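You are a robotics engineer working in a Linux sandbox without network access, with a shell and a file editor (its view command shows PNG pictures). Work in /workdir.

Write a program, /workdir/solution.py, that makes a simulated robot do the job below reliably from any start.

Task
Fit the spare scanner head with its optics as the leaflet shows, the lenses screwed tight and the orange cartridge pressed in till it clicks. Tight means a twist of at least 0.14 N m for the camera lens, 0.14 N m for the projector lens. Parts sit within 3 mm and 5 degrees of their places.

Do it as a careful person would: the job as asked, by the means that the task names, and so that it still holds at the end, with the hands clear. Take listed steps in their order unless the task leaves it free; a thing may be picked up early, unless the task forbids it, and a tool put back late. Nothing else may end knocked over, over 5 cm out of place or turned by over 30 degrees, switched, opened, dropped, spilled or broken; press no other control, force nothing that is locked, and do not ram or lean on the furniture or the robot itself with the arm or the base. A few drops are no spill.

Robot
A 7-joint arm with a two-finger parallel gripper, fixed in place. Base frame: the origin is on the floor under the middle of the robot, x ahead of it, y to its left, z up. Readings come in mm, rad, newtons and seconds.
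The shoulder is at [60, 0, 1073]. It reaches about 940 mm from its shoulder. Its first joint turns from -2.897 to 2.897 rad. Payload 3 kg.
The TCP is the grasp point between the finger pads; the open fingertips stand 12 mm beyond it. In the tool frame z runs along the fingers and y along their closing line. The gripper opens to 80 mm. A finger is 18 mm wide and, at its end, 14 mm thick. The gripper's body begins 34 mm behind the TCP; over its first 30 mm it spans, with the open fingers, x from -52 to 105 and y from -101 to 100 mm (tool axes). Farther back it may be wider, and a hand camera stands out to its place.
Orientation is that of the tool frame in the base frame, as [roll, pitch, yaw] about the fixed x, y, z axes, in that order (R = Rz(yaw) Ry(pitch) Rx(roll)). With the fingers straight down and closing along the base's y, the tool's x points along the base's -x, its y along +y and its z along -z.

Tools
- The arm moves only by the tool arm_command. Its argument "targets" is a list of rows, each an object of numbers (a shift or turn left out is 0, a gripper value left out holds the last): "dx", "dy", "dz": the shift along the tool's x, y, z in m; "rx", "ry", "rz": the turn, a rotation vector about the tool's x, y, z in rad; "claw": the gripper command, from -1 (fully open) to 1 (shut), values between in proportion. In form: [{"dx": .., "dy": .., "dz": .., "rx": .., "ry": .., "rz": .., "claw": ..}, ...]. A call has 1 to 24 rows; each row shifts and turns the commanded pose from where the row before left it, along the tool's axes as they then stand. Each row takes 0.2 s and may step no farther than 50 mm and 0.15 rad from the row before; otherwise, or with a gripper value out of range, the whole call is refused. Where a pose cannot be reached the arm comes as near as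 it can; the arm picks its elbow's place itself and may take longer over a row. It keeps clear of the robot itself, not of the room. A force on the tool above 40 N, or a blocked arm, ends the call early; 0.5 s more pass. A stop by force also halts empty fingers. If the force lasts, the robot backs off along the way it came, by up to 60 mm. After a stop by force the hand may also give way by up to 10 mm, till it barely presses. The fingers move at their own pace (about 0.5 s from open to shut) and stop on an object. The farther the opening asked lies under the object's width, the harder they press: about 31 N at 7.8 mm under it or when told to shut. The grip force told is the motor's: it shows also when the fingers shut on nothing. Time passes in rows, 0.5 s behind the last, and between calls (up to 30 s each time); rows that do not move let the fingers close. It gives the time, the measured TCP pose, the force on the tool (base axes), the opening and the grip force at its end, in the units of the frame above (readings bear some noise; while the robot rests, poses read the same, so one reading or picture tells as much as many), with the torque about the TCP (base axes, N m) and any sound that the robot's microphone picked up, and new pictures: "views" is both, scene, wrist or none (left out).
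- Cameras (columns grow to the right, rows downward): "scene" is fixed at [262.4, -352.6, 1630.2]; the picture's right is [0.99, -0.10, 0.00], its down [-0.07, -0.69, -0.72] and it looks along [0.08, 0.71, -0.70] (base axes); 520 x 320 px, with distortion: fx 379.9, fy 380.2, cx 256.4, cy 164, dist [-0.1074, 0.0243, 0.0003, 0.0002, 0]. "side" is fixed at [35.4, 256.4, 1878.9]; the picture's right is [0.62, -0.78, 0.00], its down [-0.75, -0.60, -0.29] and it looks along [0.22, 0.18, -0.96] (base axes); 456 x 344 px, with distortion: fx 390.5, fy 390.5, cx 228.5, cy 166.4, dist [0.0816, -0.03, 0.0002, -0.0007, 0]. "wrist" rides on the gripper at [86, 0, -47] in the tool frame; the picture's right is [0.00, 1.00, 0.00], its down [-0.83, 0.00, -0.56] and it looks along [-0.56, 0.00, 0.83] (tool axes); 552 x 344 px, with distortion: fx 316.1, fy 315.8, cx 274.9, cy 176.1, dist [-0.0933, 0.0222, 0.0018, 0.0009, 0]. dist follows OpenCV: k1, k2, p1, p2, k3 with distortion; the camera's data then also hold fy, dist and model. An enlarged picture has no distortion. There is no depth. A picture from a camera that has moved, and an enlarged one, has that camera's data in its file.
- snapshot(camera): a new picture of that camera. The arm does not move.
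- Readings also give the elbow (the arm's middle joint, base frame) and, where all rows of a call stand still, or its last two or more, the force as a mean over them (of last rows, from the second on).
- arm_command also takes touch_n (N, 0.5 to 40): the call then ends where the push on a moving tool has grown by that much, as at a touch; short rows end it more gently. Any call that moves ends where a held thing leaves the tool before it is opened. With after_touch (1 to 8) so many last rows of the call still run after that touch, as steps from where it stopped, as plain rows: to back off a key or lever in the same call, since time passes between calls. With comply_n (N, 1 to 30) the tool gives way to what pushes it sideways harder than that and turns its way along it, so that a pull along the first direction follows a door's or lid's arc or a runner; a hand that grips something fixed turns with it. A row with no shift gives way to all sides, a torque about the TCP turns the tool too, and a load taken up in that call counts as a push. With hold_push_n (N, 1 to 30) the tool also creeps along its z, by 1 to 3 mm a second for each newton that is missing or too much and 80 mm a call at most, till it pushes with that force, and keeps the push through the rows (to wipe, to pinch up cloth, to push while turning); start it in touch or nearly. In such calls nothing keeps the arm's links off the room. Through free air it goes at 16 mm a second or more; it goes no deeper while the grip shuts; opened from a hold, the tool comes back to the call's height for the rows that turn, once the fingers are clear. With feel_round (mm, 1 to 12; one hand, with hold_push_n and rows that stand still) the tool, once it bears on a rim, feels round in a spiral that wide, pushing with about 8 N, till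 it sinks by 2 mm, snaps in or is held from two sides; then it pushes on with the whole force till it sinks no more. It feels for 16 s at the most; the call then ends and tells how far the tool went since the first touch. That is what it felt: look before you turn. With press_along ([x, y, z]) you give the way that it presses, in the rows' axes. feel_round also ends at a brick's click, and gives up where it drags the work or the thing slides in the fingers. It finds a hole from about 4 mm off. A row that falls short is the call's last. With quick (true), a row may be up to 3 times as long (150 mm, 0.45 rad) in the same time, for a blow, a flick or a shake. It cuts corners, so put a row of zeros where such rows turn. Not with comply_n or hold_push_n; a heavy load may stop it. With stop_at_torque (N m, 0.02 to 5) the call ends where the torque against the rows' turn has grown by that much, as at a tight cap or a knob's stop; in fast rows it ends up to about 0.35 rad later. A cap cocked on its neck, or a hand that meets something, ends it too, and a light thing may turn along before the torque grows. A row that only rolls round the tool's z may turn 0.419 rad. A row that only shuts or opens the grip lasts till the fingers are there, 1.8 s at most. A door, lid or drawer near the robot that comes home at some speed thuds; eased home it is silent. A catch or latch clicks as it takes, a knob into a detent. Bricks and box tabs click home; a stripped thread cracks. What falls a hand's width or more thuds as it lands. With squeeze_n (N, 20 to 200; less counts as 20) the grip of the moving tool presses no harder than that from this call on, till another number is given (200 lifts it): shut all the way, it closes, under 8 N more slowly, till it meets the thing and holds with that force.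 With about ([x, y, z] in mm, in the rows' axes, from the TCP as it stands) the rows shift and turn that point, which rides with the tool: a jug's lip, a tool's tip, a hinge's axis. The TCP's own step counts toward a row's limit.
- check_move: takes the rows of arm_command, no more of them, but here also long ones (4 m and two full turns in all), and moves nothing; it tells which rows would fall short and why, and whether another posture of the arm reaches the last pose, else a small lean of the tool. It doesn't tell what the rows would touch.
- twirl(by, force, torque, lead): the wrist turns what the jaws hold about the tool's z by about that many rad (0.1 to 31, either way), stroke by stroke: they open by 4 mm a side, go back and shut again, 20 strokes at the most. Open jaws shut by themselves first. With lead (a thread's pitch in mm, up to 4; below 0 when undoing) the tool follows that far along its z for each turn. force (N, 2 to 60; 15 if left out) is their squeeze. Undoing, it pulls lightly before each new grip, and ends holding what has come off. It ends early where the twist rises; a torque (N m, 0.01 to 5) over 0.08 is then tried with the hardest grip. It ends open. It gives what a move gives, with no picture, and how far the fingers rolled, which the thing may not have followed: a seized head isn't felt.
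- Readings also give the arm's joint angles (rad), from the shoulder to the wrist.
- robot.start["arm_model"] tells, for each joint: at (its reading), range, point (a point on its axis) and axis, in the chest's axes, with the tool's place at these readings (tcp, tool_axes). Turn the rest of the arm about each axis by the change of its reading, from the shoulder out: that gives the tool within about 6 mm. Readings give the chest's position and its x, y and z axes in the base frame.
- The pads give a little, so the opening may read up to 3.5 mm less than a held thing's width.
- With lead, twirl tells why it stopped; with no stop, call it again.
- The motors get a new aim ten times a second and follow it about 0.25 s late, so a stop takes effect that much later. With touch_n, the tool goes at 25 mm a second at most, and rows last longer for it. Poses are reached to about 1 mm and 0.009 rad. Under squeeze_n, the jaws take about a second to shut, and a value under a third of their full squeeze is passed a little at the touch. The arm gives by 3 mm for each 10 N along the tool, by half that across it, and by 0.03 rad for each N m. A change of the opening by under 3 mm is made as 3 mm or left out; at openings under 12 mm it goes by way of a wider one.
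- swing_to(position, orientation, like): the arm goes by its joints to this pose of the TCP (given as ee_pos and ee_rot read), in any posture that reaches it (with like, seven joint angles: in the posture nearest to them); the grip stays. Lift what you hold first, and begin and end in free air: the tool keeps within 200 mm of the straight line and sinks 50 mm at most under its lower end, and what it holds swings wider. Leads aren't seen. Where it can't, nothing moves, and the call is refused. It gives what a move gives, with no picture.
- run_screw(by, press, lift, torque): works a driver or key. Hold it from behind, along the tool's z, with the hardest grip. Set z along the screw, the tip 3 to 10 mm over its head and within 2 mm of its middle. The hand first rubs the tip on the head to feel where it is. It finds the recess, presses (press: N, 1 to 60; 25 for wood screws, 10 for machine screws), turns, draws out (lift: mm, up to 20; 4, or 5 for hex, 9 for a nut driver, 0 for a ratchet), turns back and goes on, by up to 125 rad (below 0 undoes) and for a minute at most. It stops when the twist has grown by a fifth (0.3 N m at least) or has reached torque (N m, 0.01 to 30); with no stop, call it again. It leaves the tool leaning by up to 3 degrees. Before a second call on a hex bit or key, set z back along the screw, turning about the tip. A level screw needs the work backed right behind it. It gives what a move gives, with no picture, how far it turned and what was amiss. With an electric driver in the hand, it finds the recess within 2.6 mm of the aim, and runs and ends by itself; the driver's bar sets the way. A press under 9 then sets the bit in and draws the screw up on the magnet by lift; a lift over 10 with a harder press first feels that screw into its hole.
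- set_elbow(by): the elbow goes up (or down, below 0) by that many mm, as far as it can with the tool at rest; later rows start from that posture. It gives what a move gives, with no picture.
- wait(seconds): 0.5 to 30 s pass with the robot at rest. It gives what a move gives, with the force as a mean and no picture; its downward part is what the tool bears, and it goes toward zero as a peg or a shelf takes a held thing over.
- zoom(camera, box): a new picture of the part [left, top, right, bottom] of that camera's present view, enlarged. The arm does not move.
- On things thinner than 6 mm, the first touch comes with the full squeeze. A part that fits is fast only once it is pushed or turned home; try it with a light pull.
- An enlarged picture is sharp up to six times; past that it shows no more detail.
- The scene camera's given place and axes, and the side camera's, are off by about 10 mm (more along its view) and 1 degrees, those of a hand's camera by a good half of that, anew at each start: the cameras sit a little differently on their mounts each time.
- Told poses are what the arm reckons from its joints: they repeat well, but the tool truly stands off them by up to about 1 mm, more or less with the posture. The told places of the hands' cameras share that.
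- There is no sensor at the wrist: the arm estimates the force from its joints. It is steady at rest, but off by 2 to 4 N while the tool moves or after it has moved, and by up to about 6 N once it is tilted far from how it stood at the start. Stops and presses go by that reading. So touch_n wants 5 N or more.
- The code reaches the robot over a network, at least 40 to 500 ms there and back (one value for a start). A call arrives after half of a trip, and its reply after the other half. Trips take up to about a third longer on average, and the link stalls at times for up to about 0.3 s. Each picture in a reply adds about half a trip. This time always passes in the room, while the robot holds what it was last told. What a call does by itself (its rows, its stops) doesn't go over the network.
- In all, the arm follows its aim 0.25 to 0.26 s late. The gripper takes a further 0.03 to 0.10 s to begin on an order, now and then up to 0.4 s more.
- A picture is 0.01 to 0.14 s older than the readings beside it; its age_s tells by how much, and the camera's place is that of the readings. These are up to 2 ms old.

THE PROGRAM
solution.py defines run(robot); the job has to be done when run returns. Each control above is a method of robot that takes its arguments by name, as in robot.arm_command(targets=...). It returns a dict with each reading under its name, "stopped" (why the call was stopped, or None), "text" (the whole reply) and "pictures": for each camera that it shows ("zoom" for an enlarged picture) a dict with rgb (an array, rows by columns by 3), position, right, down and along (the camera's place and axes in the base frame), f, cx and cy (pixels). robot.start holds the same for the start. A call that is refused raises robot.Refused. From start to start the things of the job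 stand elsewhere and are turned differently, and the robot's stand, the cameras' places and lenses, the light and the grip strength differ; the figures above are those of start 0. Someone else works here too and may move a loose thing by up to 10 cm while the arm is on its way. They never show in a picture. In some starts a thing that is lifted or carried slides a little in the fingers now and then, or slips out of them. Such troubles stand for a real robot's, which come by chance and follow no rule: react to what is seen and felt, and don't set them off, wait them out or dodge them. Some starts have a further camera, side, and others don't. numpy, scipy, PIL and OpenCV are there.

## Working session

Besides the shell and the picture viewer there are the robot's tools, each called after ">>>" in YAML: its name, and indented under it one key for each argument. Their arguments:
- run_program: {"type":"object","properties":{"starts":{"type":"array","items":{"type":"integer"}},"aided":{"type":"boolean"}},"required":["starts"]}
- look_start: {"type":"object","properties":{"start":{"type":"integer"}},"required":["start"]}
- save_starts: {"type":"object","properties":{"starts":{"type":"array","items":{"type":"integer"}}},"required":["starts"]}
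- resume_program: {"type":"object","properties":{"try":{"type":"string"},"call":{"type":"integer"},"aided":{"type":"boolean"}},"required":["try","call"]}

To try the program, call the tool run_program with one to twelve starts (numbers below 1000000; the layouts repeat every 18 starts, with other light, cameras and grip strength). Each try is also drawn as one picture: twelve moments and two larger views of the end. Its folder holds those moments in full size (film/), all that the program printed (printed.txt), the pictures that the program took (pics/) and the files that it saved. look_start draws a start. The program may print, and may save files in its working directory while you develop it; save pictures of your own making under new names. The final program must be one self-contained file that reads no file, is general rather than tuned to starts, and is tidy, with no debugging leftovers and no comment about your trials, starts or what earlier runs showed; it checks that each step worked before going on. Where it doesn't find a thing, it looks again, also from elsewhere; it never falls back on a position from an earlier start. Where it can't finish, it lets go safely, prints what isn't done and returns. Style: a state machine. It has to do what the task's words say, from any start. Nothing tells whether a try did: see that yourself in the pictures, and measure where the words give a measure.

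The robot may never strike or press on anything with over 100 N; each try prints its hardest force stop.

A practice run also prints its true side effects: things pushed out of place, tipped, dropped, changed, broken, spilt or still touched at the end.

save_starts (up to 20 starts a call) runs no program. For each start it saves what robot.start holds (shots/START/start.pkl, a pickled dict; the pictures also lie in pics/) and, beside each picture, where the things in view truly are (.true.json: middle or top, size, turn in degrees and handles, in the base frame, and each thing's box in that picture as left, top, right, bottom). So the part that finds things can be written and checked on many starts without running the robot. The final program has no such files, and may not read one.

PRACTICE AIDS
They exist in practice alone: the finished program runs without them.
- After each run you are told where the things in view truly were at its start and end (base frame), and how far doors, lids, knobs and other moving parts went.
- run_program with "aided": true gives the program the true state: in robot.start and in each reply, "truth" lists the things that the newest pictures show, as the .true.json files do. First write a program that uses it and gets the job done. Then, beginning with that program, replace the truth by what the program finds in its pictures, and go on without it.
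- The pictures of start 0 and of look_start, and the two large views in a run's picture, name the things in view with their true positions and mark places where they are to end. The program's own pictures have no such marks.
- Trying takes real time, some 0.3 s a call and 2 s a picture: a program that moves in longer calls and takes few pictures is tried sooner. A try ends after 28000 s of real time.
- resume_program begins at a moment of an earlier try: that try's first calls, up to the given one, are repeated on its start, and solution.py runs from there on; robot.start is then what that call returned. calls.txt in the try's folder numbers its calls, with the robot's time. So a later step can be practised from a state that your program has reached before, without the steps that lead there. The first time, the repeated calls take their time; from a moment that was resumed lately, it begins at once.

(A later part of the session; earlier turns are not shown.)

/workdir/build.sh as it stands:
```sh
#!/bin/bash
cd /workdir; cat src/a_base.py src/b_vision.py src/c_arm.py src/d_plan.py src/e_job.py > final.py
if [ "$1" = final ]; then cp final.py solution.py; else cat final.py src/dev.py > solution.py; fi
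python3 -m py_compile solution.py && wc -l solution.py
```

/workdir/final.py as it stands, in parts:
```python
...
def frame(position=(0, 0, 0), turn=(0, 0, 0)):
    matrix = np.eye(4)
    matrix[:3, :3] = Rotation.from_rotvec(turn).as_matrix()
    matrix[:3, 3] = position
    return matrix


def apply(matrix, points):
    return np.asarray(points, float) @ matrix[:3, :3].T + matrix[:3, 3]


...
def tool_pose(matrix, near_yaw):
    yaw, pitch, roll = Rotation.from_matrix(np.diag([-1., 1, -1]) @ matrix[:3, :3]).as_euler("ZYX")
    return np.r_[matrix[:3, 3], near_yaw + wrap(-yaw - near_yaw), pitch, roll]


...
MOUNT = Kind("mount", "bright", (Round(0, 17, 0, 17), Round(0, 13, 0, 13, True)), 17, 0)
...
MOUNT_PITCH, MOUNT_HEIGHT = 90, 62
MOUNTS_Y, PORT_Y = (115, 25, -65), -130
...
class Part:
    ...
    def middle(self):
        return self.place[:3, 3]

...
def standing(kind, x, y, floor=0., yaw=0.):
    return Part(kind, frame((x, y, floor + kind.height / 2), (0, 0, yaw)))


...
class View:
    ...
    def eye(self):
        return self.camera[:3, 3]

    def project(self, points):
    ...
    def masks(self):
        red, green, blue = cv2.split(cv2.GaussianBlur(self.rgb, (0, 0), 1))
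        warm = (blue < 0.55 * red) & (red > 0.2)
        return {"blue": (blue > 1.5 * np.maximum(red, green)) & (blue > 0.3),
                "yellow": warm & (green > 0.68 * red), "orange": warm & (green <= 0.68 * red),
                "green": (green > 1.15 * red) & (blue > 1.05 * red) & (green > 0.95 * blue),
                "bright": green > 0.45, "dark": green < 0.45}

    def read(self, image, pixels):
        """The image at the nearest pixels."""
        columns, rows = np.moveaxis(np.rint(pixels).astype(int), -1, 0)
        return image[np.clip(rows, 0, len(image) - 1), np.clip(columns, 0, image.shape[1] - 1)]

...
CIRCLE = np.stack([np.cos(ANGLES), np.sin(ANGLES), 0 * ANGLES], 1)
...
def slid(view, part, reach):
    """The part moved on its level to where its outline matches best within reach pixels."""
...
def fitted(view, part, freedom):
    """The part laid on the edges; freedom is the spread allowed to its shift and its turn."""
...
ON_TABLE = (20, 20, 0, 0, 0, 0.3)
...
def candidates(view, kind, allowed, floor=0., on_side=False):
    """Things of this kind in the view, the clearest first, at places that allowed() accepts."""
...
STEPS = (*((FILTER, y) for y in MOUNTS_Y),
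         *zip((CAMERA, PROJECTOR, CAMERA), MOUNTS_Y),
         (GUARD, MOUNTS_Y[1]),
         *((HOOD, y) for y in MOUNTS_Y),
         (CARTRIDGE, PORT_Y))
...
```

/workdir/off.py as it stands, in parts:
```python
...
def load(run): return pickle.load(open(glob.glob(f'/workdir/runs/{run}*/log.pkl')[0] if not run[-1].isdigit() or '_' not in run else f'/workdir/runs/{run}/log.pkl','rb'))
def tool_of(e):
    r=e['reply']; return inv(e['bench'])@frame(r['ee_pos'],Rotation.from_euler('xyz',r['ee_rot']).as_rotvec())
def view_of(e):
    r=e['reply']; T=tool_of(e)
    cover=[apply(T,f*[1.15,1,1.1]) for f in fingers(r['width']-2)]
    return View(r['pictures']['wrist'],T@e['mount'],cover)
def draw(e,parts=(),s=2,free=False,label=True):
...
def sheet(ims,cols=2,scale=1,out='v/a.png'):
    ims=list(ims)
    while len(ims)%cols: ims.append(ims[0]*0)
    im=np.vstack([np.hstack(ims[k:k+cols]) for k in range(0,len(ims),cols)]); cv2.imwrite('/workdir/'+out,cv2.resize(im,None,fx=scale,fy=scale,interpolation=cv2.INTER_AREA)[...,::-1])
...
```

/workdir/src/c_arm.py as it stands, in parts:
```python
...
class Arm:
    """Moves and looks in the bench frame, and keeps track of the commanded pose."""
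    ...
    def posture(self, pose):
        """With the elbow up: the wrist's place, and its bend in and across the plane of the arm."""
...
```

```bash
cd /workdir && echo ==40; grep -n "did not close" -B32 -A12 runs/016_start40/trace.txt | cut -c1-230 | head -100; grep -h at_seat runs/016*/trace.txt | sort -k2,2 -k3,3n | cut -c1-90 | awk '{print}' | grep -v "filter 1.0\|filter 0.9"
```

```text
==40
653-      truth lens hood [ -0.1 -64.1 135.6] 3 in tool [ 0.88  0.35 10.68]
654-   goal [  0.01 -65.   110.88   0.     0.     0.  ]
655-== insert step 9 cpu 61
656-  #441 t665 n10 [1.0 -64.5 130.6 | 0.001 0.002 -0.001] F[-2.0, -0.4, 1.0] Tz0.07 w52.4 q7 0.14 {'touch_n': 8} row 6: the force on the tool changed by as much as was asked; th 
657-  #442 t668 n3 [-1.1 -64.8 110.8 | -0.005 -0.009 0.021] F[-1.2, 0.2, 0.8] Tz0.01 w52.4 q7 0.19 {'hold_push_n': 12, 'feel_round': 3} row 3: it sank and bears again, or is held from two sides; the c ['the tool went since the fir
658-  #443 t669 n1 [-0.8 -64.9 110.9 | -0.006 -0.009 0.014] F[-0.7, 1.4, 2.1] Tz-0.04 w52.4 q7 0.18 {'touch_n': 8} row 1: the force on the tool changed by as much as was asked; th 
659-  #444 t670 n1 [-0.6 -64.9 110.8 | -0.006 -0.003 0.021] F[-1.2, 1.7, 1.7] Tz-0.01 w63.3 q7 0.19   
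660-== inspect step 9 cpu 61
661-  #445 t672 n3 [-1.5 -64.9 171.1 | -0.006 -0.007 0.020] F[-2.2, -0.1, 0.6] Tz-0.15 w63.3 q7 0.15   
662-  #446 check every row is in reach
663-  #447 t672 n1 [-1.3 -64.8 183.6 | -0.006 -0.007 0.020] F[-1.4, -0.1, -0.5] Tz-0.09 w63.3 q7 0.14   
664-  #448 t674 n2 [-50.5 -64.0 183.6 | 0.005 -0.257 0.003] F[-2.0, 1.1, 0.1] Tz-0.09 w63.3 q7 0.13   
665-  #449 t674 n1 [-49.7 -65.1 183.7 | 0.006 -0.254 0.002] F[-1.9, 0.5, 0.0] Tz-0.05 w63.3 q7 0.13 {'views': 'wrist'}  
666-      truth drying cartridge [ -74.2 -213.4   10.6] 85 
667-   at_seat hood 0.41 [-0.35  0.48 -0.88] [ 0. -0.  1.]
668-== next_step step 9 cpu 61
669-== choose step 10 cpu 61
670-  #450 check every row is in reach
671-  #451 t677 n4 [-92.0 -222.8 183.8 | -0.271 -0.002 -0.152] F[-0.5, 2.0, 1.5] Tz0.02 w40.3 q7 -0.23   
672-  #452 t678 n2 [-91.1 -223.5 113.5 | -0.272 0.002 -0.149] F[-2.1, 1.1, -0.1] Tz-0.1 w40.3 q7 -0.33   
673-== sight step 10 cpu 61
674-  #453 t678 n1 [-91.3 -223.2 113.3 | -0.272 0.000 -0.149] F[-2.2, 1.1, -0.5] Tz-0.08 w40.3 q7 -0.33 {'views': 'wrist'}  
675-      truth drying cartridge [ -74.2 -213.4   10.6] 85 
676-   track True 0.99 [ 0.36 -0.91  0.  ]
677-  #454 t680 n2 [-89.1 -215.3 54.8 | -0.272 0.002 -0.149] F[-1.3, 1.7, 0.7] Tz-0.04 w40.3 q7 -0.43   
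678-  #455 t681 n1 [-89.3 -215.3 54.7 | -0.272 0.000 -0.149] F[-1.2, 1.7, 0.5] Tz-0.07 w40.3 q7 -0.43 {'views': 'wrist'}  
679-      truth drying cartridge [ -74.2 -213.4   10.6] 85 
680-   track True 0.91 [ 0.16 -0.09 -0.  ]
681-   target cartridge [ -73.85 -213.82   11.  ] [ 0.96 -0.26  0.08] shift [ -87.31 -210.12   19.28   -0.27    0.     -0.15] 24 16.0
682-== take step 10 cpu 62
683-  #456 t684 n9 [-87.8 -210.0 18.6 | -0.272 0.002 -0.149] F[-0.6, 0.1, 0.5] Tz-0.03 w40.3 q7 -0.50 {'touch_n': 8}  
684-  #457 t685 n1 [-87.6 -209.8 19.1 | -0.272 0.000 -0.149] F[-0.7, 0.0, 1.2] Tz-0.1 w18.5 q7 -0.50   
685:   !! Setback('the fingers did not close on the cartridge')
686-== recover step 10 cpu 62
687-  #458 t686 n1 [-87.6 -209.8 19.1 | -0.272 0.000 -0.149] F[-0.6, 0.1, 1.1] Tz-0.1 w39.5 q7 -0.50   
688-  #459 t687 n3 [-90.3 -218.4 78.5 | -0.272 0.000 -0.149] F[-1.7, 0.3, -1.3] Tz-0.13 w39.5 q7 -0.39   
689-== survey step 10 cpu 62
690-  #460 check every row is in reach
691-  #461 t689 n5 [-89.6 -218.7 270.1 | -0.272 0.000 -0.149] F[-1.8, 0.9, -0.8] Tz-0.08 w39.5 q7 -0.14   
692-  #462 t690 n3 [-105.1 -300.8 269.8 | 0.001 0.154 -0.001] F[-1.4, 0.8, -0.3] Tz-0.03 w39.5 q7 -0.37   
693-  #463 t692 n1 [-105.0 -300.4 270.0 | 0.001 0.154 -0.001] F[-1.4, 0.7, -0.2] Tz-0.01 w39.5 q7 -0.37 {'views': 'wrist'}  
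694-      truth drying cartridge [ -74.9 -215.5   10.6] 85 
695-  #464 check every row is in reach
696-  #465 t693 n1 [-105.0 -300.4 269.9 | 0.001 0.154 -0.001] F[-1.4, 0.7, -0.4] Tz-0.01 w39.5 q7 -0.37   
697-  #466 t695 n7 [-106.6 0.8 270.7 | -0.002 0.149 0.004] F[-1.4, -0.4, 0.0] Tz0.05 w39.5 q7 0.17   
698-  #467 t696 n1 [-105.4 0.6 270.7 | -0.001 0.148 -0.001] F[-1.6, -0.3, 0.3] Tz0.02 w39.5 q7 0.17 {'views': 'wrist'}  
699-      truth drying cartridge [ -74.9 -215.5   10.6] 85 
700-  #468 check every row is in reach
701-  #469 t698 n7 [-105.7 299.4 269.9 | -0.003 0.148 0.002] F[-2.8, -0.4, 0.6] Tz0.02 w39.5 q7 0.79   
702-  #470 t699 n1 [-105.3 300.1 269.9 | -0.001 0.149 -0.000] F[-2.8, -0.8, 0.8] Tz0.06 w39.5 q7 0.79   
703-  #471 t700 n1 [-105.3 299.9 269.9 | -0.001 0.149 -0.000] F[-2.8, -0.7, 0.7] Tz0.05 w39.5 q7 0.79 {'views': 'wrist'}  
704-      truth drying cartridge [ -74.9 -215.5   10.6] 85 
705-   loose [('cart', -75, -216)]
706-== choose step 10 cpu 62
707-  #472 check every row is in reach
708-  #473 t704 n12 [-92.0 -225.2 270.3 | -0.315 -0.000 -0.152] F[-2.2, 1.1, 0.9] Tz-0.08 w39.5 q7 -0.12   
709-  #474 t706 n4 [-92.3 -224.6 113.4 | -0.315 -0.000 -0.154] F[-1.9, 0.9, 0.8] Tz-0.1 w39.5 q7 -0.31   
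710-== sight step 10 cpu 63
711-  #475 t707 n1 [-92.6 -224.3 113.2 | -0.315 -0.000 -0.152] F[-2.2, 1.2, 0.5] Tz-0.1 w39.5 q7 -0.30 {'views': 'wrist'}  
712-      truth drying cartridge [ -74.9 -215.5   10.6] 85 
713-   track True 1.0 [0.27 0.76 0.  ]
714-  #476 t709 n2 [-89.2 -215.5 54.6 | -0.324 -0.002 -0.152] F[-1.8, 0.6, -0.9] Tz-0.19 w39.5 q7 -0.41   
715-  #477 t709 n1 [-89.6 -215.4 54.7 | -0.324 -0.002 -0.152] F[-2.1, 0.7, -1.2] Tz-0.18 w39.5 q7 -0.41 {'views': 'wrist'}  
716-      truth drying cartridge [ -74.9 -215.5   10.6] 85 
717-   track True 0.97 [ 0.75 -0.05  0.  ]
718-   target cartridge [ -74.19 -215.49   11.  ] [ 0.94 -0.32  0.08] shift [ -87.41 -211.04   19.28   -0.32    0.     -0.15] 24 16.0
719-== take step 10 cpu 63
720-  #478 t712 n9 [-86.7 -211.0 18.4 | -0.324 -0.002 -0.152] F[-2.1, 0.3, 0.8] Tz-0.07 w39.5 q7 -0.49 {'touch_n': 8}  
721-  #479 t713 n1 [-86.6 -211.1 18.4 | -0.324 -0.002 -0.152] F[-1.9, 0.3, 0.5] Tz-0.05 w18.5 q7 -0.49   
722:   !! Setback('the fingers did not close on the cartridge')
723-== recover step 10 cpu 63
724-  #480 t714 n1 [-86.6 -211.1 18.4 | -0.324 -0.002 -0.152] F[-2.0, 0.3, 0.5] Tz-0.06 w40.6 q7 -0.49   
725-  #481 t716 n4 [-89.6 -220.0 78.3 | -0.324 -0.002 -0.152] F[-2.0, 0.7, 0.8] Tz-0.08 w40.6 q7 -0.37   
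726-== survey step 10 cpu 63
727-  #482 check every row is in reach
728-  #483 t718 n5 [-88.1 -219.9 270.2 | -0.324 -0.002 -0.152] F[-2.1, 1.6, 0.4] Tz-0.06 w40.6 q7 -0.09   
729-  #484 t719 n3 [-104.3 -300.8 270.0 | -0.001 0.157 -0.002] F[-2.4, -0.3, -0.5] Tz0.02 w40.6 q7 -0.37   
730-  #485 t720 n1 [-103.8 -300.4 269.7 | -0.003 0.157 0.002] F[-2.8, -0.6, -0.8] Tz0.01 w40.6 q7 -0.36 {'views': 'wrist'}  
731-      truth drying cartridge [ -74.2 -213.4   10.6] 86 
732-  #486 check every row is in reach
733-  #487 t722 n1 [-103.8 -300.4 269.7 | -0.003 0.157 0.002] F[-2.8, -0.7, -0.8] Tz0.04 w40.6 q7 -0.36   
734-  #488 t724 n7 [-105.3 0.6 269.4 | 0.003 0.152 0.002] F[-1.8, 0.8, -0.5] Tz-0.08 w40.6 q7 0.18   
   at_seat guard 0.83 [ 0.13 -0.37  0.89] [0. 0. 1.]
   at_seat guard 0.91 [-0.   -0.19  0.84] [0. 0. 1.]
   at_seat guard 0.91 [-0.37 -0.66  1.12] [-0.01  0.    1.  ]
   at_seat guard 0.92 [ 0.09 -0.33  1.05] [-0.  0.  1.]
   at_seat guard 0.92 [ 0.31 -0.71  0.89] [0. 0. 1.]
   at_seat guard 0.92 [ 0.44 -0.37  0.79] [-0.  0.  1.]
   at_seat guard 0.93 [-0.41  0.35  0.45] [ 0.01 -0.01  1.  ]
   at_seat hood 0.33 [-0.39  0.38 -1.69] [0.03 0.   1.  ]
   at_seat hood 0.34 [-0.24  0.04  1.15] [0.02 0.   1.  ]
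   at_seat hood 0.36 [0.08 0.03 0.64] [0.01 0.   1.  ]
   at_seat hood 0.38 [-0.13 -0.16  1.18] [ 0.03 -0.01  1.  ]
   at_seat hood 0.38 [-0.14 -0.06  1.19] [0.03 0.   1.  ]
   at_seat hood 0.4 [ 0.11 -0.01  0.65] [ 0. -0.  1.]
   at_seat hood 0.41 [-0.35  0.48 -0.88] [ 0. -0.  1.]
   at_seat hood 0.43 [0.08 0.03 0.75] [0. 0. 1.]
   at_seat hood 0.45 [ 0.05 -0.06  0.67] [ 0.01 -0.01  1.  ]
   at_seat hood 0.45 [-0.03  0.07  0.14] [ 0. -0.  1.]
   at_seat hood 0.45 [0.1  0.1  0.53] [-0.  0.  1.]
   at_seat hood 0.48 [ 0.05 -0.32  0.37] [ 0.01 -0.    1.  ]
   at_seat hood 0.48 [-0.31  0.41  0.77] [0.01 0.   1.  ]
   at_seat hood 0.52 [0.09 0.15 0.61] [0. 0. 1.]
   at_seat hood 0.55 [ 0.04 -0.39  0.38] [ 0. -0.  1.]
   at_seat hood 0.55 [-0.01  0.09 -0.11] [0. 0. 1.]
   at_seat hood 0.6 [0.04 0.64 0.27] [0.01 0.   1.  ]
   at_seat hood 0.67 [ 0.14 -0.35  0.98] [ 0.01 -0.    1.  ]
   at_seat hood 0.67 [-0.08  0.23  0.3 ] [ 0.01 -0.    1.  ]
   at_seat hood 0.69 [-0.42  0.49  0.38] [ 0.01 -0.    1.  ]
   at_seat hood 0.72 [-0.29  0.27  0.54] [0. 0. 1.]
   at_seat hood 0.74 [-0.32  0.31  0.69] [ 0.01 -0.    1.  ]
```

```bash
cd /workdir && cat > solution.py <<'EOF'
def run(robot):
    def lens(r):
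        return [(t['name'][:4], t['yaw'], t['centre'][2]) for t in r.get('truth', []) if 'projector' in t['name']]
    def go(rows, **k):
        r = robot.arm_command(targets=rows, **k)
        print(round(sum(x.get('rz', 0) for x in rows), 3), 'yaw', r['ee_rot'][2], 'Tz', r['ft_torque'][2], 'w', r['width'], r['finger_force'], lens(r), (r['stopped'] or '')[:50], r.get('heard'))
        return r
    go([{}], views='scene')
    go([{'rz': 0.04}] * 10)
    go([{}], views='scene')
    for k in range(16):
        r = go([{'rz': 0.02}], views='scene')
        if r['ft_torque'][2] > 0.55: break
    go([{'claw': -0.2}]); go([{}], views='scene'); go([{'claw': 1}])
    for k in range(14):
        r = go([{'rz': -0.015}], views='scene')
EOF
sed -n 240,246p runs/016_start29/calls.txt | cut -c1-150; grep -n "force" runs/016_start40/trace.txt | grep -v "changed by as much" | cut -c1-250
```

```text
240 344.0 s arm_command
241 345.4 s arm_command
242 346.3 s arm_command
243 347.4 s arm_command
244 350.2 s arm_command
245 352.1 s arm_command
246 353.2 s arm_command
431:  #307 t472 n1 [-1.8 -62.6 98.6 | 1.198 -0.004 -0.004] F[-7.9, -1.7, 1.3] Tz-0.07 w37.0 q7 -0.82  row 1: the force on the tool passed its limit at 40 N (the readi 
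```

>>> resume_program:
  try: "016_start29"
  call: 243
  aided: true

```text
start 29: the program ran to its end; ended at 380 s after 32 calls; force stops 0; side effects: so lens1 is still touched; picture: runs/017_start29/film.png
truly, at the start (base frame, mm): blue filter middle [256.0, 612.0, 749.0], turned -159.0 degrees; lens hood middle [627.0, 331.0, 754.0], turned 125.0 degrees; blue filter middle [142.0, 796.0, 749.0], turned 133.0 degrees; lens hood middle [744.0, 340.0, 754.0], turned 77.0 degrees; blue filter middle [203.0, 671.0, 749.0], turned -95.0 degrees; lens hood middle [669.0, 191.0, 754.0], turned -159.0 degrees; yellow lens guard middle [406.0, 327.0, 752.0], turned 132.0 degrees; camera lens middle [358.0, 750.0, 765.0], turned 90.0 degrees; projector lens middle [148.0, 586.0, 765.0], turned -137.0 degrees; camera lens middle [292.0, 463.0, 765.0], turned 6.0 degrees; drying cartridge middle [708.0, 249.0, 751.0], turned -32.0 degrees; leaflet middle [548.0, 570.0, 958.0], turned -45.0 degrees; spare scanner head middle [449.0, 470.0, 773.0], turned -45.0 degrees
truly, at the end (base frame, mm): blue filter middle [368.0, 551.0, 804.0], turned -78.0 degrees; lens hood middle [627.0, 331.0, 754.0], turned 125.0 degrees; blue filter middle [495.0, 424.0, 804.0], turned 134.0 degrees; lens hood middle [744.0, 340.0, 754.0], turned 77.0 degrees; blue filter middle [431.0, 488.0, 804.0], turned -95.0 degrees; lens hood middle [669.0, 191.0, 754.0], turned -159.0 degrees; yellow lens guard middle [406.0, 327.0, 752.0], turned 132.0 degrees; camera lens middle [358.0, 750.0, 765.0], turned 90.0 degrees; projector lens middle [431.0, 488.0, 820.0], turned -57.0 degrees; camera lens middle [367.0, 551.0, 820.0], turned 74.0 degrees; drying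 cartridge middle [708.0, 249.0, 751.0], turned -32.0 degrees; spare scanner head middle [449.0, 470.0, 773.0], turned -45.0 degrees; leaflet middle [548.0, 570.0, 958.0], turned -45.0 degrees
0 yaw -1.157 Tz -0.01 w 37.1 41.3 [('proj', -33.0, 820.0)]  None
0.4 yaw -1.552 Tz 0.22 w 37.1 41.0 [('proj', -56.0, 820.0)]  None
0 yaw -1.552 Tz 0.22 w 37.1 40.8 [('proj', -56.0, 820.0)]  None
0.02 yaw -1.574 Tz 0.28 w 37.1 40.5 [('proj', -57.0, 820.0)]  None
0.02 yaw -1.585 Tz 0.27 w 37.1 41.6 [('proj', -58.0, 820.0)]  None
0.02 yaw -1.607 Tz 0.25 w 37.1 40.6 [('proj', -59.0, 820.0)]  None
0.02 yaw -1.627 Tz 0.34 w 37.1 41.0 [('proj', -60.0, 820.0)]  None
0.02 yaw -1.646 Tz 0.29 w 37.1 41.5 [('proj', -61.0, 820.0)]  None
0.02 yaw -1.667 Tz 0.25 w 37.1 41.1 [('proj', -62.0, 820.0)]  None
0.02 yaw -1.686 Tz 0.27 w 37.1 40.4 [('proj', -63.0, 820.0)]  None
0.02 yaw -1.705 Tz 0.35 w 37.1 40.9 [('proj', -64.0, 820.0)]  None
0.02 yaw -1.725 Tz 0.33 w 37.1 41.2 [('proj', -66.0, 820.0)]  None
0.02 yaw -1.753 Tz 0.38 w 37.1 41.4 [('proj', -67.0, 820.0)]  None
0.02 yaw -1.771 Tz 0.34 w 37.1 40.7 [('proj', -68.0, 820.0)]  None
0.02 yaw -1.779 Tz 0.67 w 37.1 41.3 [('proj', -69.0, 820.0)]  None
0 yaw -1.796 Tz 0.14 w 48.0 0.1 [('proj', -69.0, 820.0)]  None
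0 yaw -1.796 Tz 0.13 w 48.0 0.1 [('proj', -69.0, 820.0)]  None
0 yaw -1.796 Tz 0.14 w 37.1 40.8 [('proj', -69.0, 820.0)]  None
-0.015 yaw -1.794 Tz -0.08 w 37.1 41.4 [('proj', -68.0, 820.0)]  None
-0.015 yaw -1.775 Tz -0.12 w 37.1 41.2 [('proj', -67.0, 820.0)]  None
-0.015 yaw -1.758 Tz -0.12 w 37.1 40.5 [('proj', -66.0, 820.0)]  None
-0.015 yaw -1.747 Tz -0.22 w 37.1 41.3 [('proj', -66.0, 820.0)]  None
-0.015 yaw -1.726 Tz -0.07 w 37.1 40.8 [('proj', -65.0, 820.0)]  None
-0.015 yaw -1.717 Tz -0.08 w 37.1 40.8 [('proj', -64.0, 820.0)]  None
-0.015 yaw -1.7 Tz -0.17 w 37.1 41.1 [('proj', -63.0, 820.0)]  None
-0.015 yaw -1.688 Tz -0.17 w 37.1 40.8 [('proj', -62.0, 820.0)]  None
-0.015 yaw -1.668 Tz -0.07 w 37.1 41.3 [('proj', -61.0, 820.0)]  None
-0.015 yaw -1.657 Tz -0.11 w 37.1 41.1 [('proj', -61.0, 820.0)]  None
-0.015 yaw -1.637 Tz -0.15 w 37.1 41.1 [('proj', -59.0, 820.0)]  None
-0.015 yaw -1.625 Tz -0.17 w 37.1 40.8 [('proj', -59.0, 820.0)]  None
-0.015 yaw -1.613 Tz -0.13 w 37.1 40.8 [('proj', -58.0, 820.0)]  None
-0.015 yaw -1.592 Tz -0.11 w 37.1 41.2 [('proj', -57.0, 820.0)]  None
```

```bash
cd /workdir && ./build.sh >/dev/null && cat > t11.py <<'EOF'
from off import *
ims=[]
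L=load('016_start27'); e=L[0]; v=view_of(e)
import copy
c=candidates(v, MOUNT, lambda s: np.abs(s[:,0])<110, MOUNT_HEIGHT); print([(p.middle.round(),p.support) for p in c])
rgb=v.rgb; 
for y in MOUNTS_Y:
    p=fitted(v,slid(v,standing(MOUNT,0,y,MOUNT_HEIGHT),25),ON_TABLE); px=v.project(apply(p.place,CIRCLE*29+[0,0,-7])); print(p.middle,p.support,v.read(v.masks['green'],px).mean(),np.median(v.read(v.rgb,px),axis=0))
ims.append(draw(e,c,s=1))
for run,n in (('016_start39',4),('016_start40',1)):
    L=load(run); E=[e for e in L if e['state']=='inspect' and e['step']>6][-n:]
    for e in E:
        k,y=STEPS[e['step']]; ims.append(draw(e,[standing(k,0,y,k.seat)],s=1,label=False))
sheet(ims,3,1)
for run in sorted(glob.glob('runs/01[456]*')):
    L=pickle.load(open(run+'/log.pkl','rb')); d=[]; tz=[]; ff=[]
    for e in L:
        for t in e['reply'].get('truth',[]):
            c=apply(inv(e['bench']),t['centre'])
            if 'filter' in t['name'] and c[2]>55 and e['step']<4 and e['state']=='inspect': d.append(c-[0,min(MOUNTS_Y,key=lambda y:abs(y-c[1])),64])
    if d: print(run, np.mean(d,0), 'bench z', e['bench'][2,3].round(2), 'grip', max(e['reply']['finger_force'] for e in L))
EOF
python3 t11.py
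```

```text
[]
[ -5.28 133.04  62.  ] 0.4875 1.0 [0.35 0.44 0.42]
[-2.64 48.71 62.  ] 0.65 1.0 [0.28 0.35 0.33]
[ 21.5  -53.46  62.  ] 0.225 0.45 [0.29 0.36 0.35]
runs/014_start0 [-0.05 -0.41 -0.03] bench z 740.03 grip 31.6
runs/014_start3 [ 0.18 -0.    0.36] bench z 739.64 grip 37.6
runs/014_start4 [-0.99  0.78 -1.06] bench z 741.06 grip 32.7
runs/014_start7 [0.04 0.59 0.18] bench z 739.82 grip 29.6
runs/015_start1 [-0.25  0.64 -0.4 ] bench z 740.4 grip 43.6
runs/015_start10 [ 0.46  0.04 -0.48] bench z 740.48 grip 40.8
runs/015_start11 [ 0.35 -0.54 -1.17] bench z 741.17 grip 40.5
runs/015_start14 [-0.03 -0.25 -0.23] bench z 740.23 grip 43.9
runs/015_start15 [ 0.14 -0.39 -0.12] bench z 740.12 grip 27.5
runs/015_start16 [ 0.1   0.18 -0.04] bench z 740.04 grip 35.6
runs/015_start17 [ 0.74 -0.41  0.82] bench z 739.18 grip 33.7
runs/015_start2 [ 1.15 -0.39 -0.04] bench z 740.04 grip 31.7Traceback (most recent call last):
  File "/workdir/t11.py", line 21, in <module>
    if d: print(run, np.mean(d,0), 'bench z', e['bench'][2,3].round(2), 'grip', max(e['reply']['finger_force'] for e in L))
                                                                                ~~~^^^^^^^^^^^^^^^^^^^^^^^^^^^^^^^^^^^^^^^
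  File "/workdir/t11.py", line 21, in <genexpr>
    if d: print(run, np.mean(d,0), 'bench z', e['bench'][2,3].round(2), 'grip', max(e['reply']['finger_force'] for e in L))
                                                                                    ~~~~~~~~~~^^^^^^^^^^^^^^^^
KeyError: 'finger_force'
```

View /workdir/v/a.png

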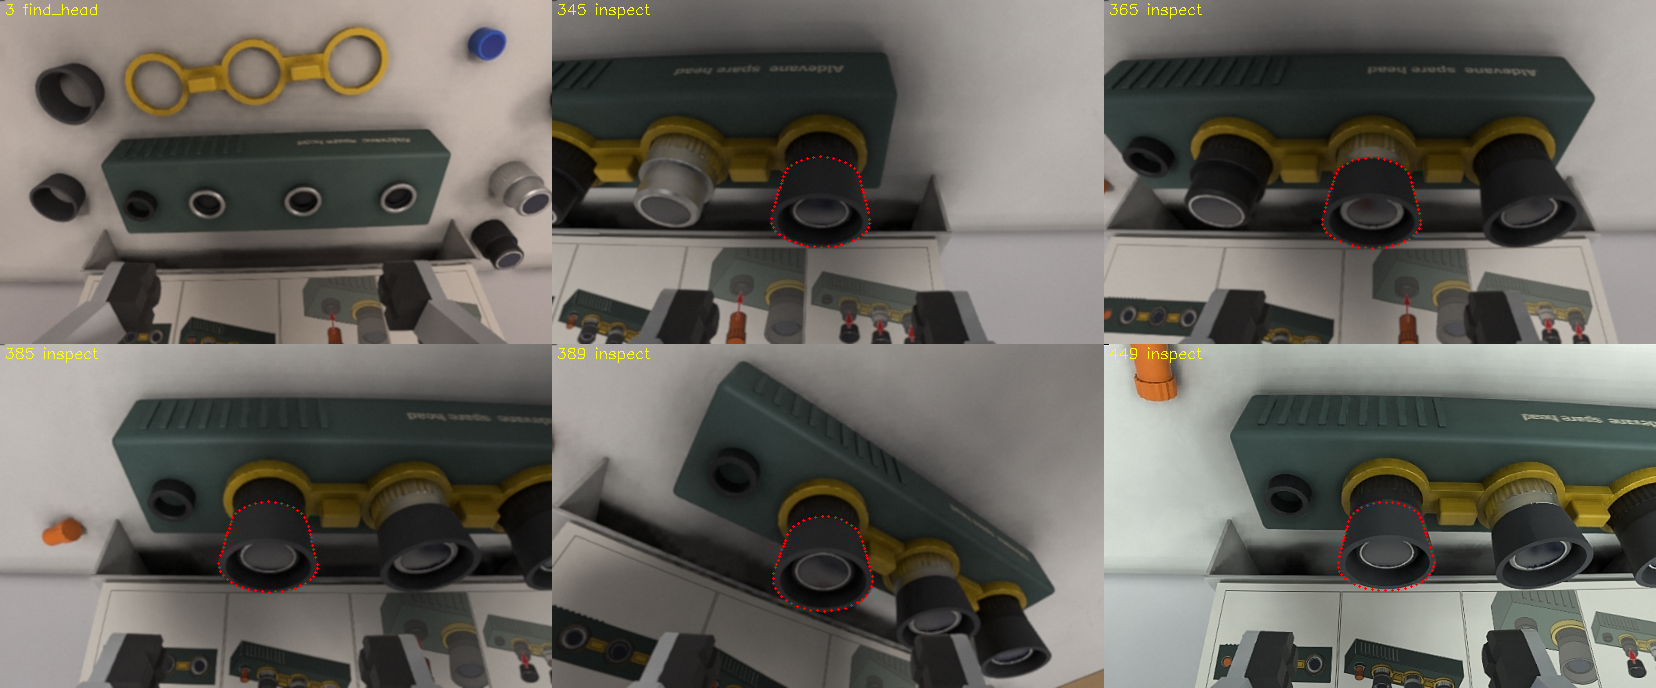

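```bash
cd /workdir && cat > fk.py <<'EOF'
from off import *
def fk(model, start, q):
    """joint points (base frame)"""
    C=np.eye(4); C[:3,:3]=np.array(start['chest axes']).T; C[:3,3]=start['chest position']
    M=np.eye(4); pts=[]; axes=[]
    for at,p,a,qi in zip(model['at'],model['point'],model['axis'],q):
        pts.append(apply(C@M,p)); axes.append((C@M)[:3,:3]@a)
        M=M@frame(p)@frame(turn=np.array(a)*(qi-at))@frame(-np.array(p))
    return np.array(pts),np.array(axes),apply(C@M,model['tcp'])
if __name__=='__main__':
    st=pickle.load(open('shots/16/start.pkl','rb')); m=st['arm_model']; print(m)
    L=load('016_start34')
    for e in L:
        if e['n'] in (397,438,445,452):
            r=e['reply']; pts,axes,tcp=fk(m,st,r['joint angles']); B=inv(e['bench'])
            arm=Arm.__new__(Arm); arm.shoulder=apply(B,pts[1]); pose=tool_pose(tool_of(e),e['yaw'])
            print(e['n'],pose,r['joint angles']); print(apply(B,pts).round(),'tcp',apply(B,tcp).round(),'elbow',apply(B,r['elbow']).round(),'model wrist',arm.posture(pose))
EOF
python3 fk.py; sed -n 560,612p runs/016_start34/trace.txt | cut -c1-200
```

```text
{'at': [-1.49348, -0.49306, -0.01623, 2.51868, -0.00855, 1.11631, -1.5036], 'range': [[-2.86234, 2.86234], [-1.72788, 1.72788], [-2.86234, 2.86234], [0.10472, 3.03687], [-2.86234, 2.86234], [-0.57596, 3.12414], [-3.64774, 2.07694]], 'point': [[60.0, 0.0, 0.0], [60.0, 0.0, 0.0], [48.4, 149.1, 278.4], [52.7, 76.6, 317.4], [77.5, -303.8, 222.8], [77.5, -303.8, 222.8], [83.3, -391.6, 115.8]], 'axis': [[0.0, 0.0, 1.0], [0.997, 0.0772, 0.0], [-0.0366, 0.4719, 0.8809], [0.998, 0.063, 0.0077], [0.0599, -0.8963, -0.4394], [0.9978, 0.0667, 0.0], [0.0, 0.0004, -1.0]], 'slides': [False, False, False, False, False, False, False], 'tcp': [83.3, -391.5, 15.8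], 'tool_axes': [[-1.0, 0.0004, 0.0], [0.0004, 1.0, 0.0004], [0.0, 0.0004, -1.0]]}
397 [   0.51 -279.26   56.04   -1.92    0.92    0.  ] [-1.127, 1.04, -0.667, 1.477, 1.269, 1.681, 0.503]
[[-508.   78.  333.]
 [-508.   78.  333.]
 [-251.  -14.  493.]
 [-237.  -73.  437.]
 [ -79. -375.  243.]
 [ -79. -375.  243.]
 [ -26. -354.  117.]] tcp [   1. -279.   56.] elbow [-237.  -73.  437.] model wrist (array([ -91.57, -376.36,  236.83]), np.float64(1.2845804016687978), np.float64(0.7061978624020244))
438 [-119.49 -400.39   64.14    0.94    1.04    0.01] [-0.365, 1.459, -1.147, 1.96, 0.37, 0.585, -1.564]
[[-508.   78.  333.]
 [-508.   78.  333.]
 [-221.  206.  368.]
 [-187.  138.  335.]
 [ -90. -204.  169.]
 [ -90. -204.  169.]
 [ -71. -330.  115.]] tcp [-121. -401.   65.] elbow [-187.  139.  334.] model wrist (array([ -80.11, -253.8 ,  230.13]), np.float64(0.46311917585210427), np.float64(-0.8623157503932393))
445 [-120.29 -359.94   64.44    0.96    1.04    0.  ] [-0.262, 1.417, -1.133, 2.051, 0.34, 0.592, -1.518]
[[-508.   78.  333.]
 [-508.   78.  333.]
 [-237.  234.  382.]
 [-195.  171.  347.]
 [ -92. -165.  172.]
 [ -92. -165.  172.]
 [ -71. -289.  115.]] tcp [-121. -360.   64.] elbow [-195.  172.  347.] model wrist (array([ -78.47, -216.37,  232.46]), np.float64(0.5204264805350713), np.float64(-0.864405253341545))
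452 [-119.61 -319.57   64.94    0.97    1.04   -0.01] [-0.164, 1.375, -1.124, 2.124, 0.318, 0.616, -1.475]
[[-508.   78.  333.]
 [-508.   78.  333.]
 [-255.  258.  395.]
 [-206.  201.  360.]
 [ -92. -127.  177.]
 [ -92. -127.  177.]
 [ -71. -249.  115.]] tcp [-120. -320.   65.] elbow [-206.  202.  359.] model wrist (array([ -75.83, -179.31,  235.24]), np.float64(0.599510960280516), np.float64(-0.8601490841750435))
  #384 t553 n1 [-50.0 -64.5 184.0 | -0.001 -0.251 0.007] F[0.5, -1.6, 1.0] Tz-0.1 w63.2 q7 -0.41 {'views': 'wrist'}  
      truth drying cartridge [ 102.4 -245.9   11. ] 86 
   at_seat hood 0.36 [0.08 0.03 0.64] [0.01 0.   1.  ]
== next_step step 9 cpu 42
== choose step 10 cpu 42
  #385 check every row is in reach
  #386 t560 n16 [65.8 -324.9 183.8 | -1.809 0.916 -0.246] F[-1.8, -0.4, 2.7] Tz0.04 w50.0 q7 0.66   
  #387 t561 n3 [65.9 -325.4 81.6 | -1.807 0.918 -0.250] F[-1.7, 0.2, 3.0] Tz-0.16 w50.0 q7 0.57   
== sight step 10 cpu 43
  #388 t562 n1 [65.8 -325.2 80.8 | -1.811 0.916 -0.247] F[-1.4, 0.1, 3.3] Tz-0.15 w50.0 q7 0.57 {'views': 'wrist'}  
      truth drying cartridge [ 102.4 -245.9   11. ] 86 
   track True 1.0 [ 0.34 -0.55  0.  ]
  #389 t564 n2 [91.6 -285.8 45.9 | -1.802 0.923 -0.251] F[-1.8, -0.1, 2.8] Tz0.16 w50.0 q7 0.56   
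  #390 t565 n1 [91.6 -285.4 45.6 | -1.804 0.923 -0.252] F[-1.9, -0.4, 2.9] Tz0.22 w50.0 q7 0.56 {'views': 'wrist'}  
      truth drying cartridge [ 102.4 -245.9   11. ] 86 
   track True 0.87 [-0.05 -0.42  0.  ]
   target cartridge [ 102.92 -247.26   11.  ] [ 0.27 -0.96  0.08] shift [ 106.76 -260.68   24.85   -1.8     0.92   -0.25] 24 26.0
== take step 10 cpu 44
  #391 t568 n9 [106.7 -259.9 24.3 | -1.793 0.923 -0.252] F[-2.4, -0.9, 3.1] Tz0.17 w50.0 q7 0.56 {'touch_n': 8}  
  #392 t569 n1 [106.9 -260.6 25.2 | -1.795 0.923 -0.254] F[-3.3, -2.4, 4.3] Tz0.03 w24.8 q7 0.56   
  #393 t570 n3 [96.2 -277.7 58.6 | -1.794 0.916 -0.243] F[-1.2, 0.7, 2.9] Tz-0.01 w24.8 q7 0.57   
   held [-2.91 -0.   19.62] [-0.54  0.   -0.84]
== set_down step 10 cpu 44
  #394 check every row is in reach
  #395 t572 n3 [0.4 -279.2 59.0 | -1.919 0.921 0.002] F[-1.7, -0.1, 1.8] Tz0.02 w24.8 q7 0.50   
  #396 t573 n1 [0.4 -279.3 55.9 | -1.918 0.921 0.002] F[-0.8, 0.2, 2.2] Tz0.11 w24.8 q7 0.50   
  #397 t574 n1 [0.5 -279.3 56.0 | -1.919 0.921 0.002] F[-0.6, 0.2, 1.7] Tz0.11 w24.8 q7 0.50 {'views': 'wrist'}  
      truth drying cartridge [  -0.8 -262.8   43. ] 88 in tool [-1.29 -6.82 19.86]
  #398 t576 n9 [0.2 -279.5 24.7 | -1.919 0.921 0.002] F[-1.3, 0.4, 3.8] Tz0.1 w24.8 q7 0.48 {'touch_n': 8} row 9: the force on the tool changed by as much as was asked; th 
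  #399 t578 n1 [0.2 -279.5 24.6 | -1.919 0.921 0.002] F[-1.6, 0.3, 2.8] Tz0.08 w49.6 q7 0.48   
  #400 t579 n3 [0.4 -279.5 74.8 | -1.919 0.920 0.002] F[-2.7, -0.1, 1.9] Tz0.0 w49.6 q7 0.52   
== choose step 10 cpu 44
  #401 check every row is in reach
  #402 t580 n1 [-0.2 -279.3 104.4 | -1.921 0.920 0.004] F[-1.7, -0.4, 1.4] Tz0.04 w39.6 q7 0.54   
  #403 t586 n24 [-11.6 -312.4 105.3 | 1.103 -0.321 0.004] F[0.3, -1.0, 0.2] Tz-0.08 w39.6 q7 -2.29   
  #404 t587 n1 [-12.4 -313.3 105.4 | 1.223 -0.377 0.004] F[0.5, -0.8, 0.4] Tz-0.12 w39.6 q7 -2.40   
== sight step 10 cpu 44
  #405 t588 n1 [-12.3 -313.3 105.3 | 1.223 -0.377 0.004] F[0.6, -0.8, 0.5] Tz-0.11 w39.6 q7 -2.40 {'views': 'wrist'}  
      truth drying cartridge [  -0.8 -262.8   11. ] 86 
   track False 0.44 [-2.48  5.4  -0.  ]
   target cartridge [   4.7  -266.98   11.41] [-0.34 -0.94  0.08] stand [  -0.05 -280.11   16.98    1.22   -0.38    0.  ] 24 16
== choose step 10 cpu 45
== survey step 10 cpu 45
  #406 check every row is in reach
  #407 t590 n4 [-11.6 -313.5 270.2 | 1.221 -0.377 0.003] F[-0.2, -0.9, 0.6] Tz0.12 w39.6 q7 -2.24   
  #408 t593 n10 [-104.8 -300.6 269.6 | -0.002 0.152 -0.002] F[-0.2, -1.0, 0.2] Tz-0.07 w39.6 q7 -0.76   
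  #409 t594 n1 [-104.9 -300.4 269.9 | -0.002 0.152 -0.002] F[-0.5, -0.9, -0.1] Tz-0.03 w39.6 q7 -0.76 {'views': 'wrist'}  
      truth drying cartridge [  -0.8 -262.8   11. ] 86 
  #410 check every row is in reach
  #411 t595 n1 [-104.9 -300.4 269.8 | -0.002 0.152 -0.002] F[0.0, -0.8, 0.1] Tz-0.03 w39.6 q7 -0.76   
  #412 t598 n7 [-104.5 -0.8 270.8 | -0.002 0.152 -0.002] F[0.9, -0.9, -0.7] Tz-0.14 w39.6 q7 -0.07   
  #413 t599 n1 [-104.5 -0.8 270.7 | -0.002 0.152 -0.002] F[0.5, -0.8, -0.6] Tz-0.15 w39.6 q7 -0.07 {'views': 'wrist'}  
      truth drying cartridge [  -0.8 -262.8   11. ] 86 
```

View /workdir/runs/016_start34/film.png

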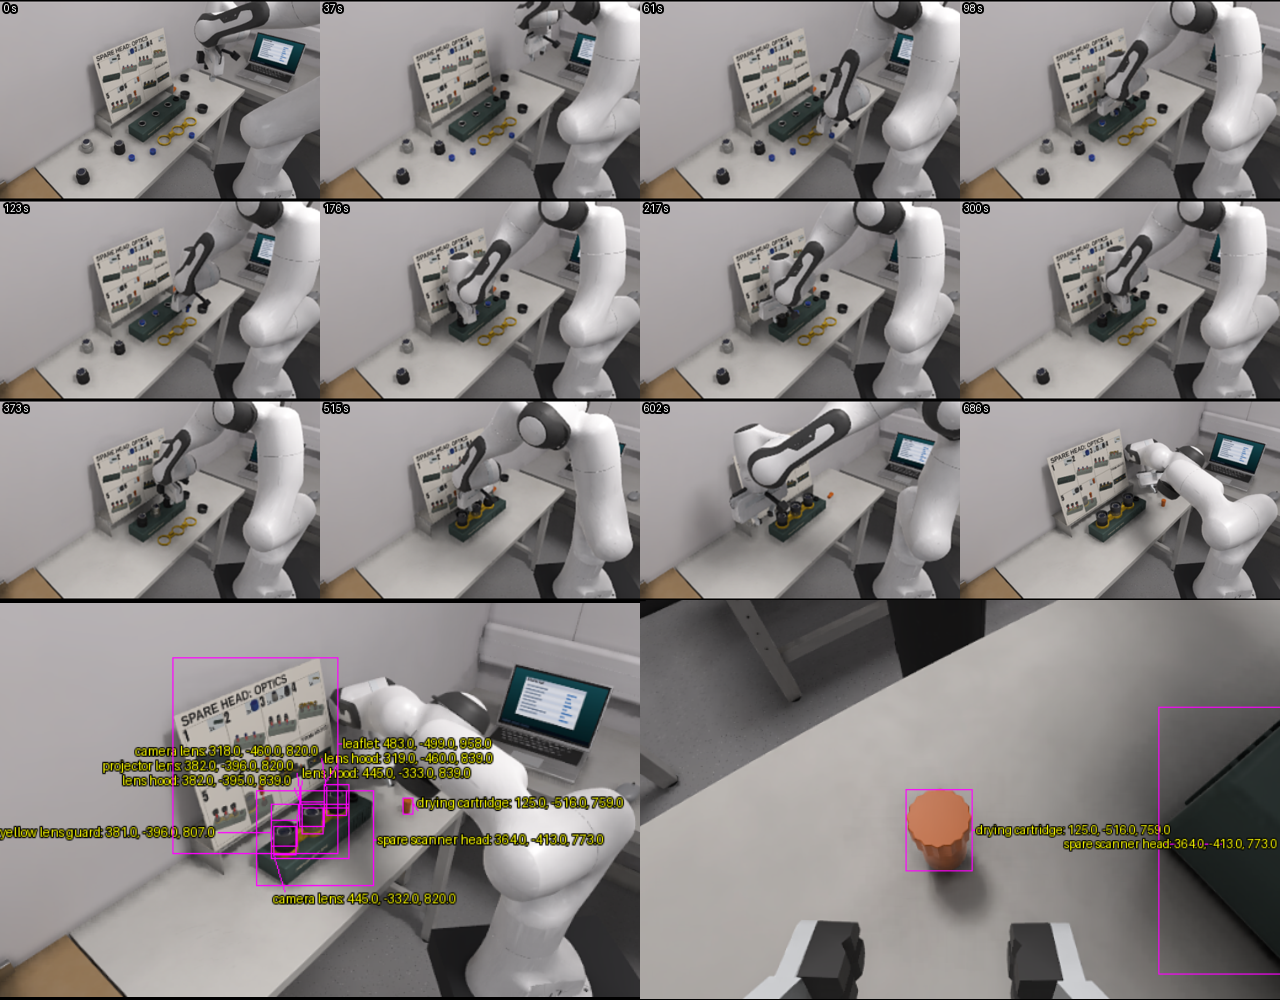

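```bash
cd /workdir && cat > solution.py <<'EOF'
import numpy as np
from scipy.spatial.transform import Rotation
def run(robot):
    r = robot.arm_command(targets=[{}], views='scene')
    R = Rotation.from_euler('xyz', r['ee_rot']).as_matrix()
    d = R.T @ [0, 0, -0.004]
    print(r['joint angles'], r['elbow'])
    for k in range(6):
        r = robot.arm_command(targets=[dict(dx=d[0], dy=d[1], dz=d[2])] * 2, touch_n=8, views='scene')
        print(r['ee_pos'], r['joint angles'], r['elbow'], r['stopped'])
    print(r['text'])
EOF
ls runs/016_start34/film
```

```text
00_0s.png
01_37s.png
02_61s.png
03_98s.png
04_123s.png
05_176s.png
06_217s.png
07_300s.png
08_373s.png
09_515s.png
10_602s.png
11_686s.png
```

>>> resume_program:
  try: "016_start34"
  call: 438

```text
start 34: the program ran to its end; ended at 639 s after 7 calls; force stops 0; side effects: so dryer is still touched; so head is still touched; picture: runs/018_start34/film.png
truly, at the start (base frame, mm): blue filter middle [229.0, -294.0, 749.0], turned 135.0 degrees; lens hood middle [208.0, -599.0, 754.0], turned -129.0 degrees; blue filter middle [407.0, -213.0, 749.0], turned -102.0 degrees; lens hood middle [140.0, -473.0, 754.0], turned -169.0 degrees; blue filter middle [494.0, -185.0, 749.0], turned 26.0 degrees; lens hood middle [179.0, -781.0, 754.0], turned -4.0 degrees; yellow lens guard middle [285.0, -336.0, 752.0], turned -140.0 degrees; camera lens middle [544.0, -233.0, 765.0], turned -121.0 degrees; projector lens middle [678.0, -248.0, 765.0], turned 120.0 degrees; camera lens middle [674.0, -96.0, 765.0], turned 125.0 degrees; drying cartridge middle [263.0, -660.0, 751.0], turned 129.0 degrees; spare scanner head middle [364.0, -414.0, 773.0], turned -135.0 degrees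; leaflet middle [464.0, -513.0, 958.0], turned -135.0 degrees
truly, at the end (base frame, mm): blue filter middle [445.0, -332.0, 804.0], turned 135.0 degrees; lens hood middle [382.0, -395.0, 839.0], turned 176.0 degrees; blue filter middle [382.0, -396.0, 804.0], turned -102.0 degrees; lens hood middle [445.0, -333.0, 839.0], turned -169.0 degrees; blue filter middle [318.0, -460.0, 804.0], turned 31.0 degrees; lens hood middle [319.0, -459.0, 839.0], turned -3.0 degrees; yellow lens guard middle [381.0, -396.0, 807.0], turned -135.0 degrees; camera lens middle [445.0, -332.0, 820.0], turned -52.0 degrees; projector lens middle [382.0, -396.0, 820.0], turned -171.0 degrees; camera lens middle [318.0, -459.0, 820.0], turned -166.0 degrees; drying cartridge middle [-7.0, -623.0, 788.0], turned -2.0 degrees; spare scanner head middle [364.0, -413.0, 773.0], turned -135.0 degrees
[-0.365, 1.459, -1.147, 1.96, 0.37, 0.585, -1.564] [330.0, -182.9, 1074.0]
[-2.9, -614.3, 802.2] [-0.37, 1.461, -1.143, 1.953, 0.37, 0.581, -1.553] [328.9, -185.1, 1073.9] stopped in row 2: the arm was blocked (forearm on something outside); the commanded pose is now the measured one
[-2.9, -615.9, 802.3] [-0.372, 1.461, -1.143, 1.948, 0.37, 0.578, -1.546] [329.1, -185.9, 1074.1] stopped in row 2: the arm was blocked (forearm on something outside); the commanded pose is now the measured one
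[-2.9, -617.2, 802.6] [-0.375, 1.463, -1.145, 1.944, 0.37, 0.578, -1.538] [328.2, -185.9, 1073.2] stopped in row 2: the arm was blocked (forearm on something outside); the commanded pose is now the measured one
[-2.8, -618.4, 802.5] [-0.379, 1.463, -1.143, 1.941, 0.37, 0.576, -1.531] [328.1, -186.9, 1073.0] stopped in row 2: the arm was blocked (forearm on something outside); the commanded pose is now the measured one
[-3.3, -619.8, 802.7] [-0.382, 1.464, -1.145, 1.937, 0.37, 0.576, -1.522] [327.1, -188.1, 1072.9] stopped in row 2: the arm was blocked (forearm on something outside); the commanded pose is now the measured one
[-4.1, -621.7, 802.2] [-0.386, 1.466, -1.145, 1.932, 0.37, 0.574, -1.513] [325.9, -189.0, 1072.0] stopped in row 2: the arm was blocked (forearm on something outside); the commanded pose is now the measured one
t: 639.1
ee_pos: [-4.1, -621.7, 802.2]
ee_rot: [-3.028, -1.033, -3.08]
ft_force: [2.5, 0.2, -1.0]
ft_torque: [-0.41, 0.31, -0.13]
width: 22.8
finger_force: 40.9
joint angles: [-0.386, 1.466, -1.145, 1.932, 0.37, 0.574, -1.513]
elbow: [325.9, -189.0, 1072.0]
joints allow a turn about the tool's z of: [3.84, -2.967]
the forearm leant on something, up to 43 N
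chest position: [-0.1, 0.3, 1072.8]
chest axes: [[1.0, 0.0, 0.0001], [0.0, 1.0, -0.0002], [-0.0001, 0.0002, 1.0]]
hardest press of base, trunk or arm so far: 44 N
stops so far: 8
stopped in row 2: the arm was blocked (forearm on something outside); the commanded pose is now the measured one
```

```bash
cd /workdir && ./build.sh > /dev/null; ls runs/018_start34/pics runs/018_start34/film | head -30; python3 -c "
import cv2,glob
f=sorted(glob.glob('runs/018_start34/pics/*scene.png'))[-1]; a=cv2.imread(f); cv2.imwrite('v/a.png',cv2.resize(a,None,fx=2.2,fy=2.2,interpolation=cv2.INTER_CUBIC))"
```

```text
runs/018_start34/film:
00_0s.png
01_37s.png
02_73s.png
03_109s.png
04_157s.png
05_217s.png
06_300s.png
07_416s.png
08_572s.png
09_633s.png
10_636s.png
11_639s.png

runs/018_start34/pics:
488_wrist.json
488_wrist.png
489_scene.json
489_scene.png
490_scene.json
490_scene.png
491_scene.json
491_scene.png
492_scene.json
492_scene.png
493_scene.json
493_scene.png
494_scene.json
494_scene.png
495_scene.json
```

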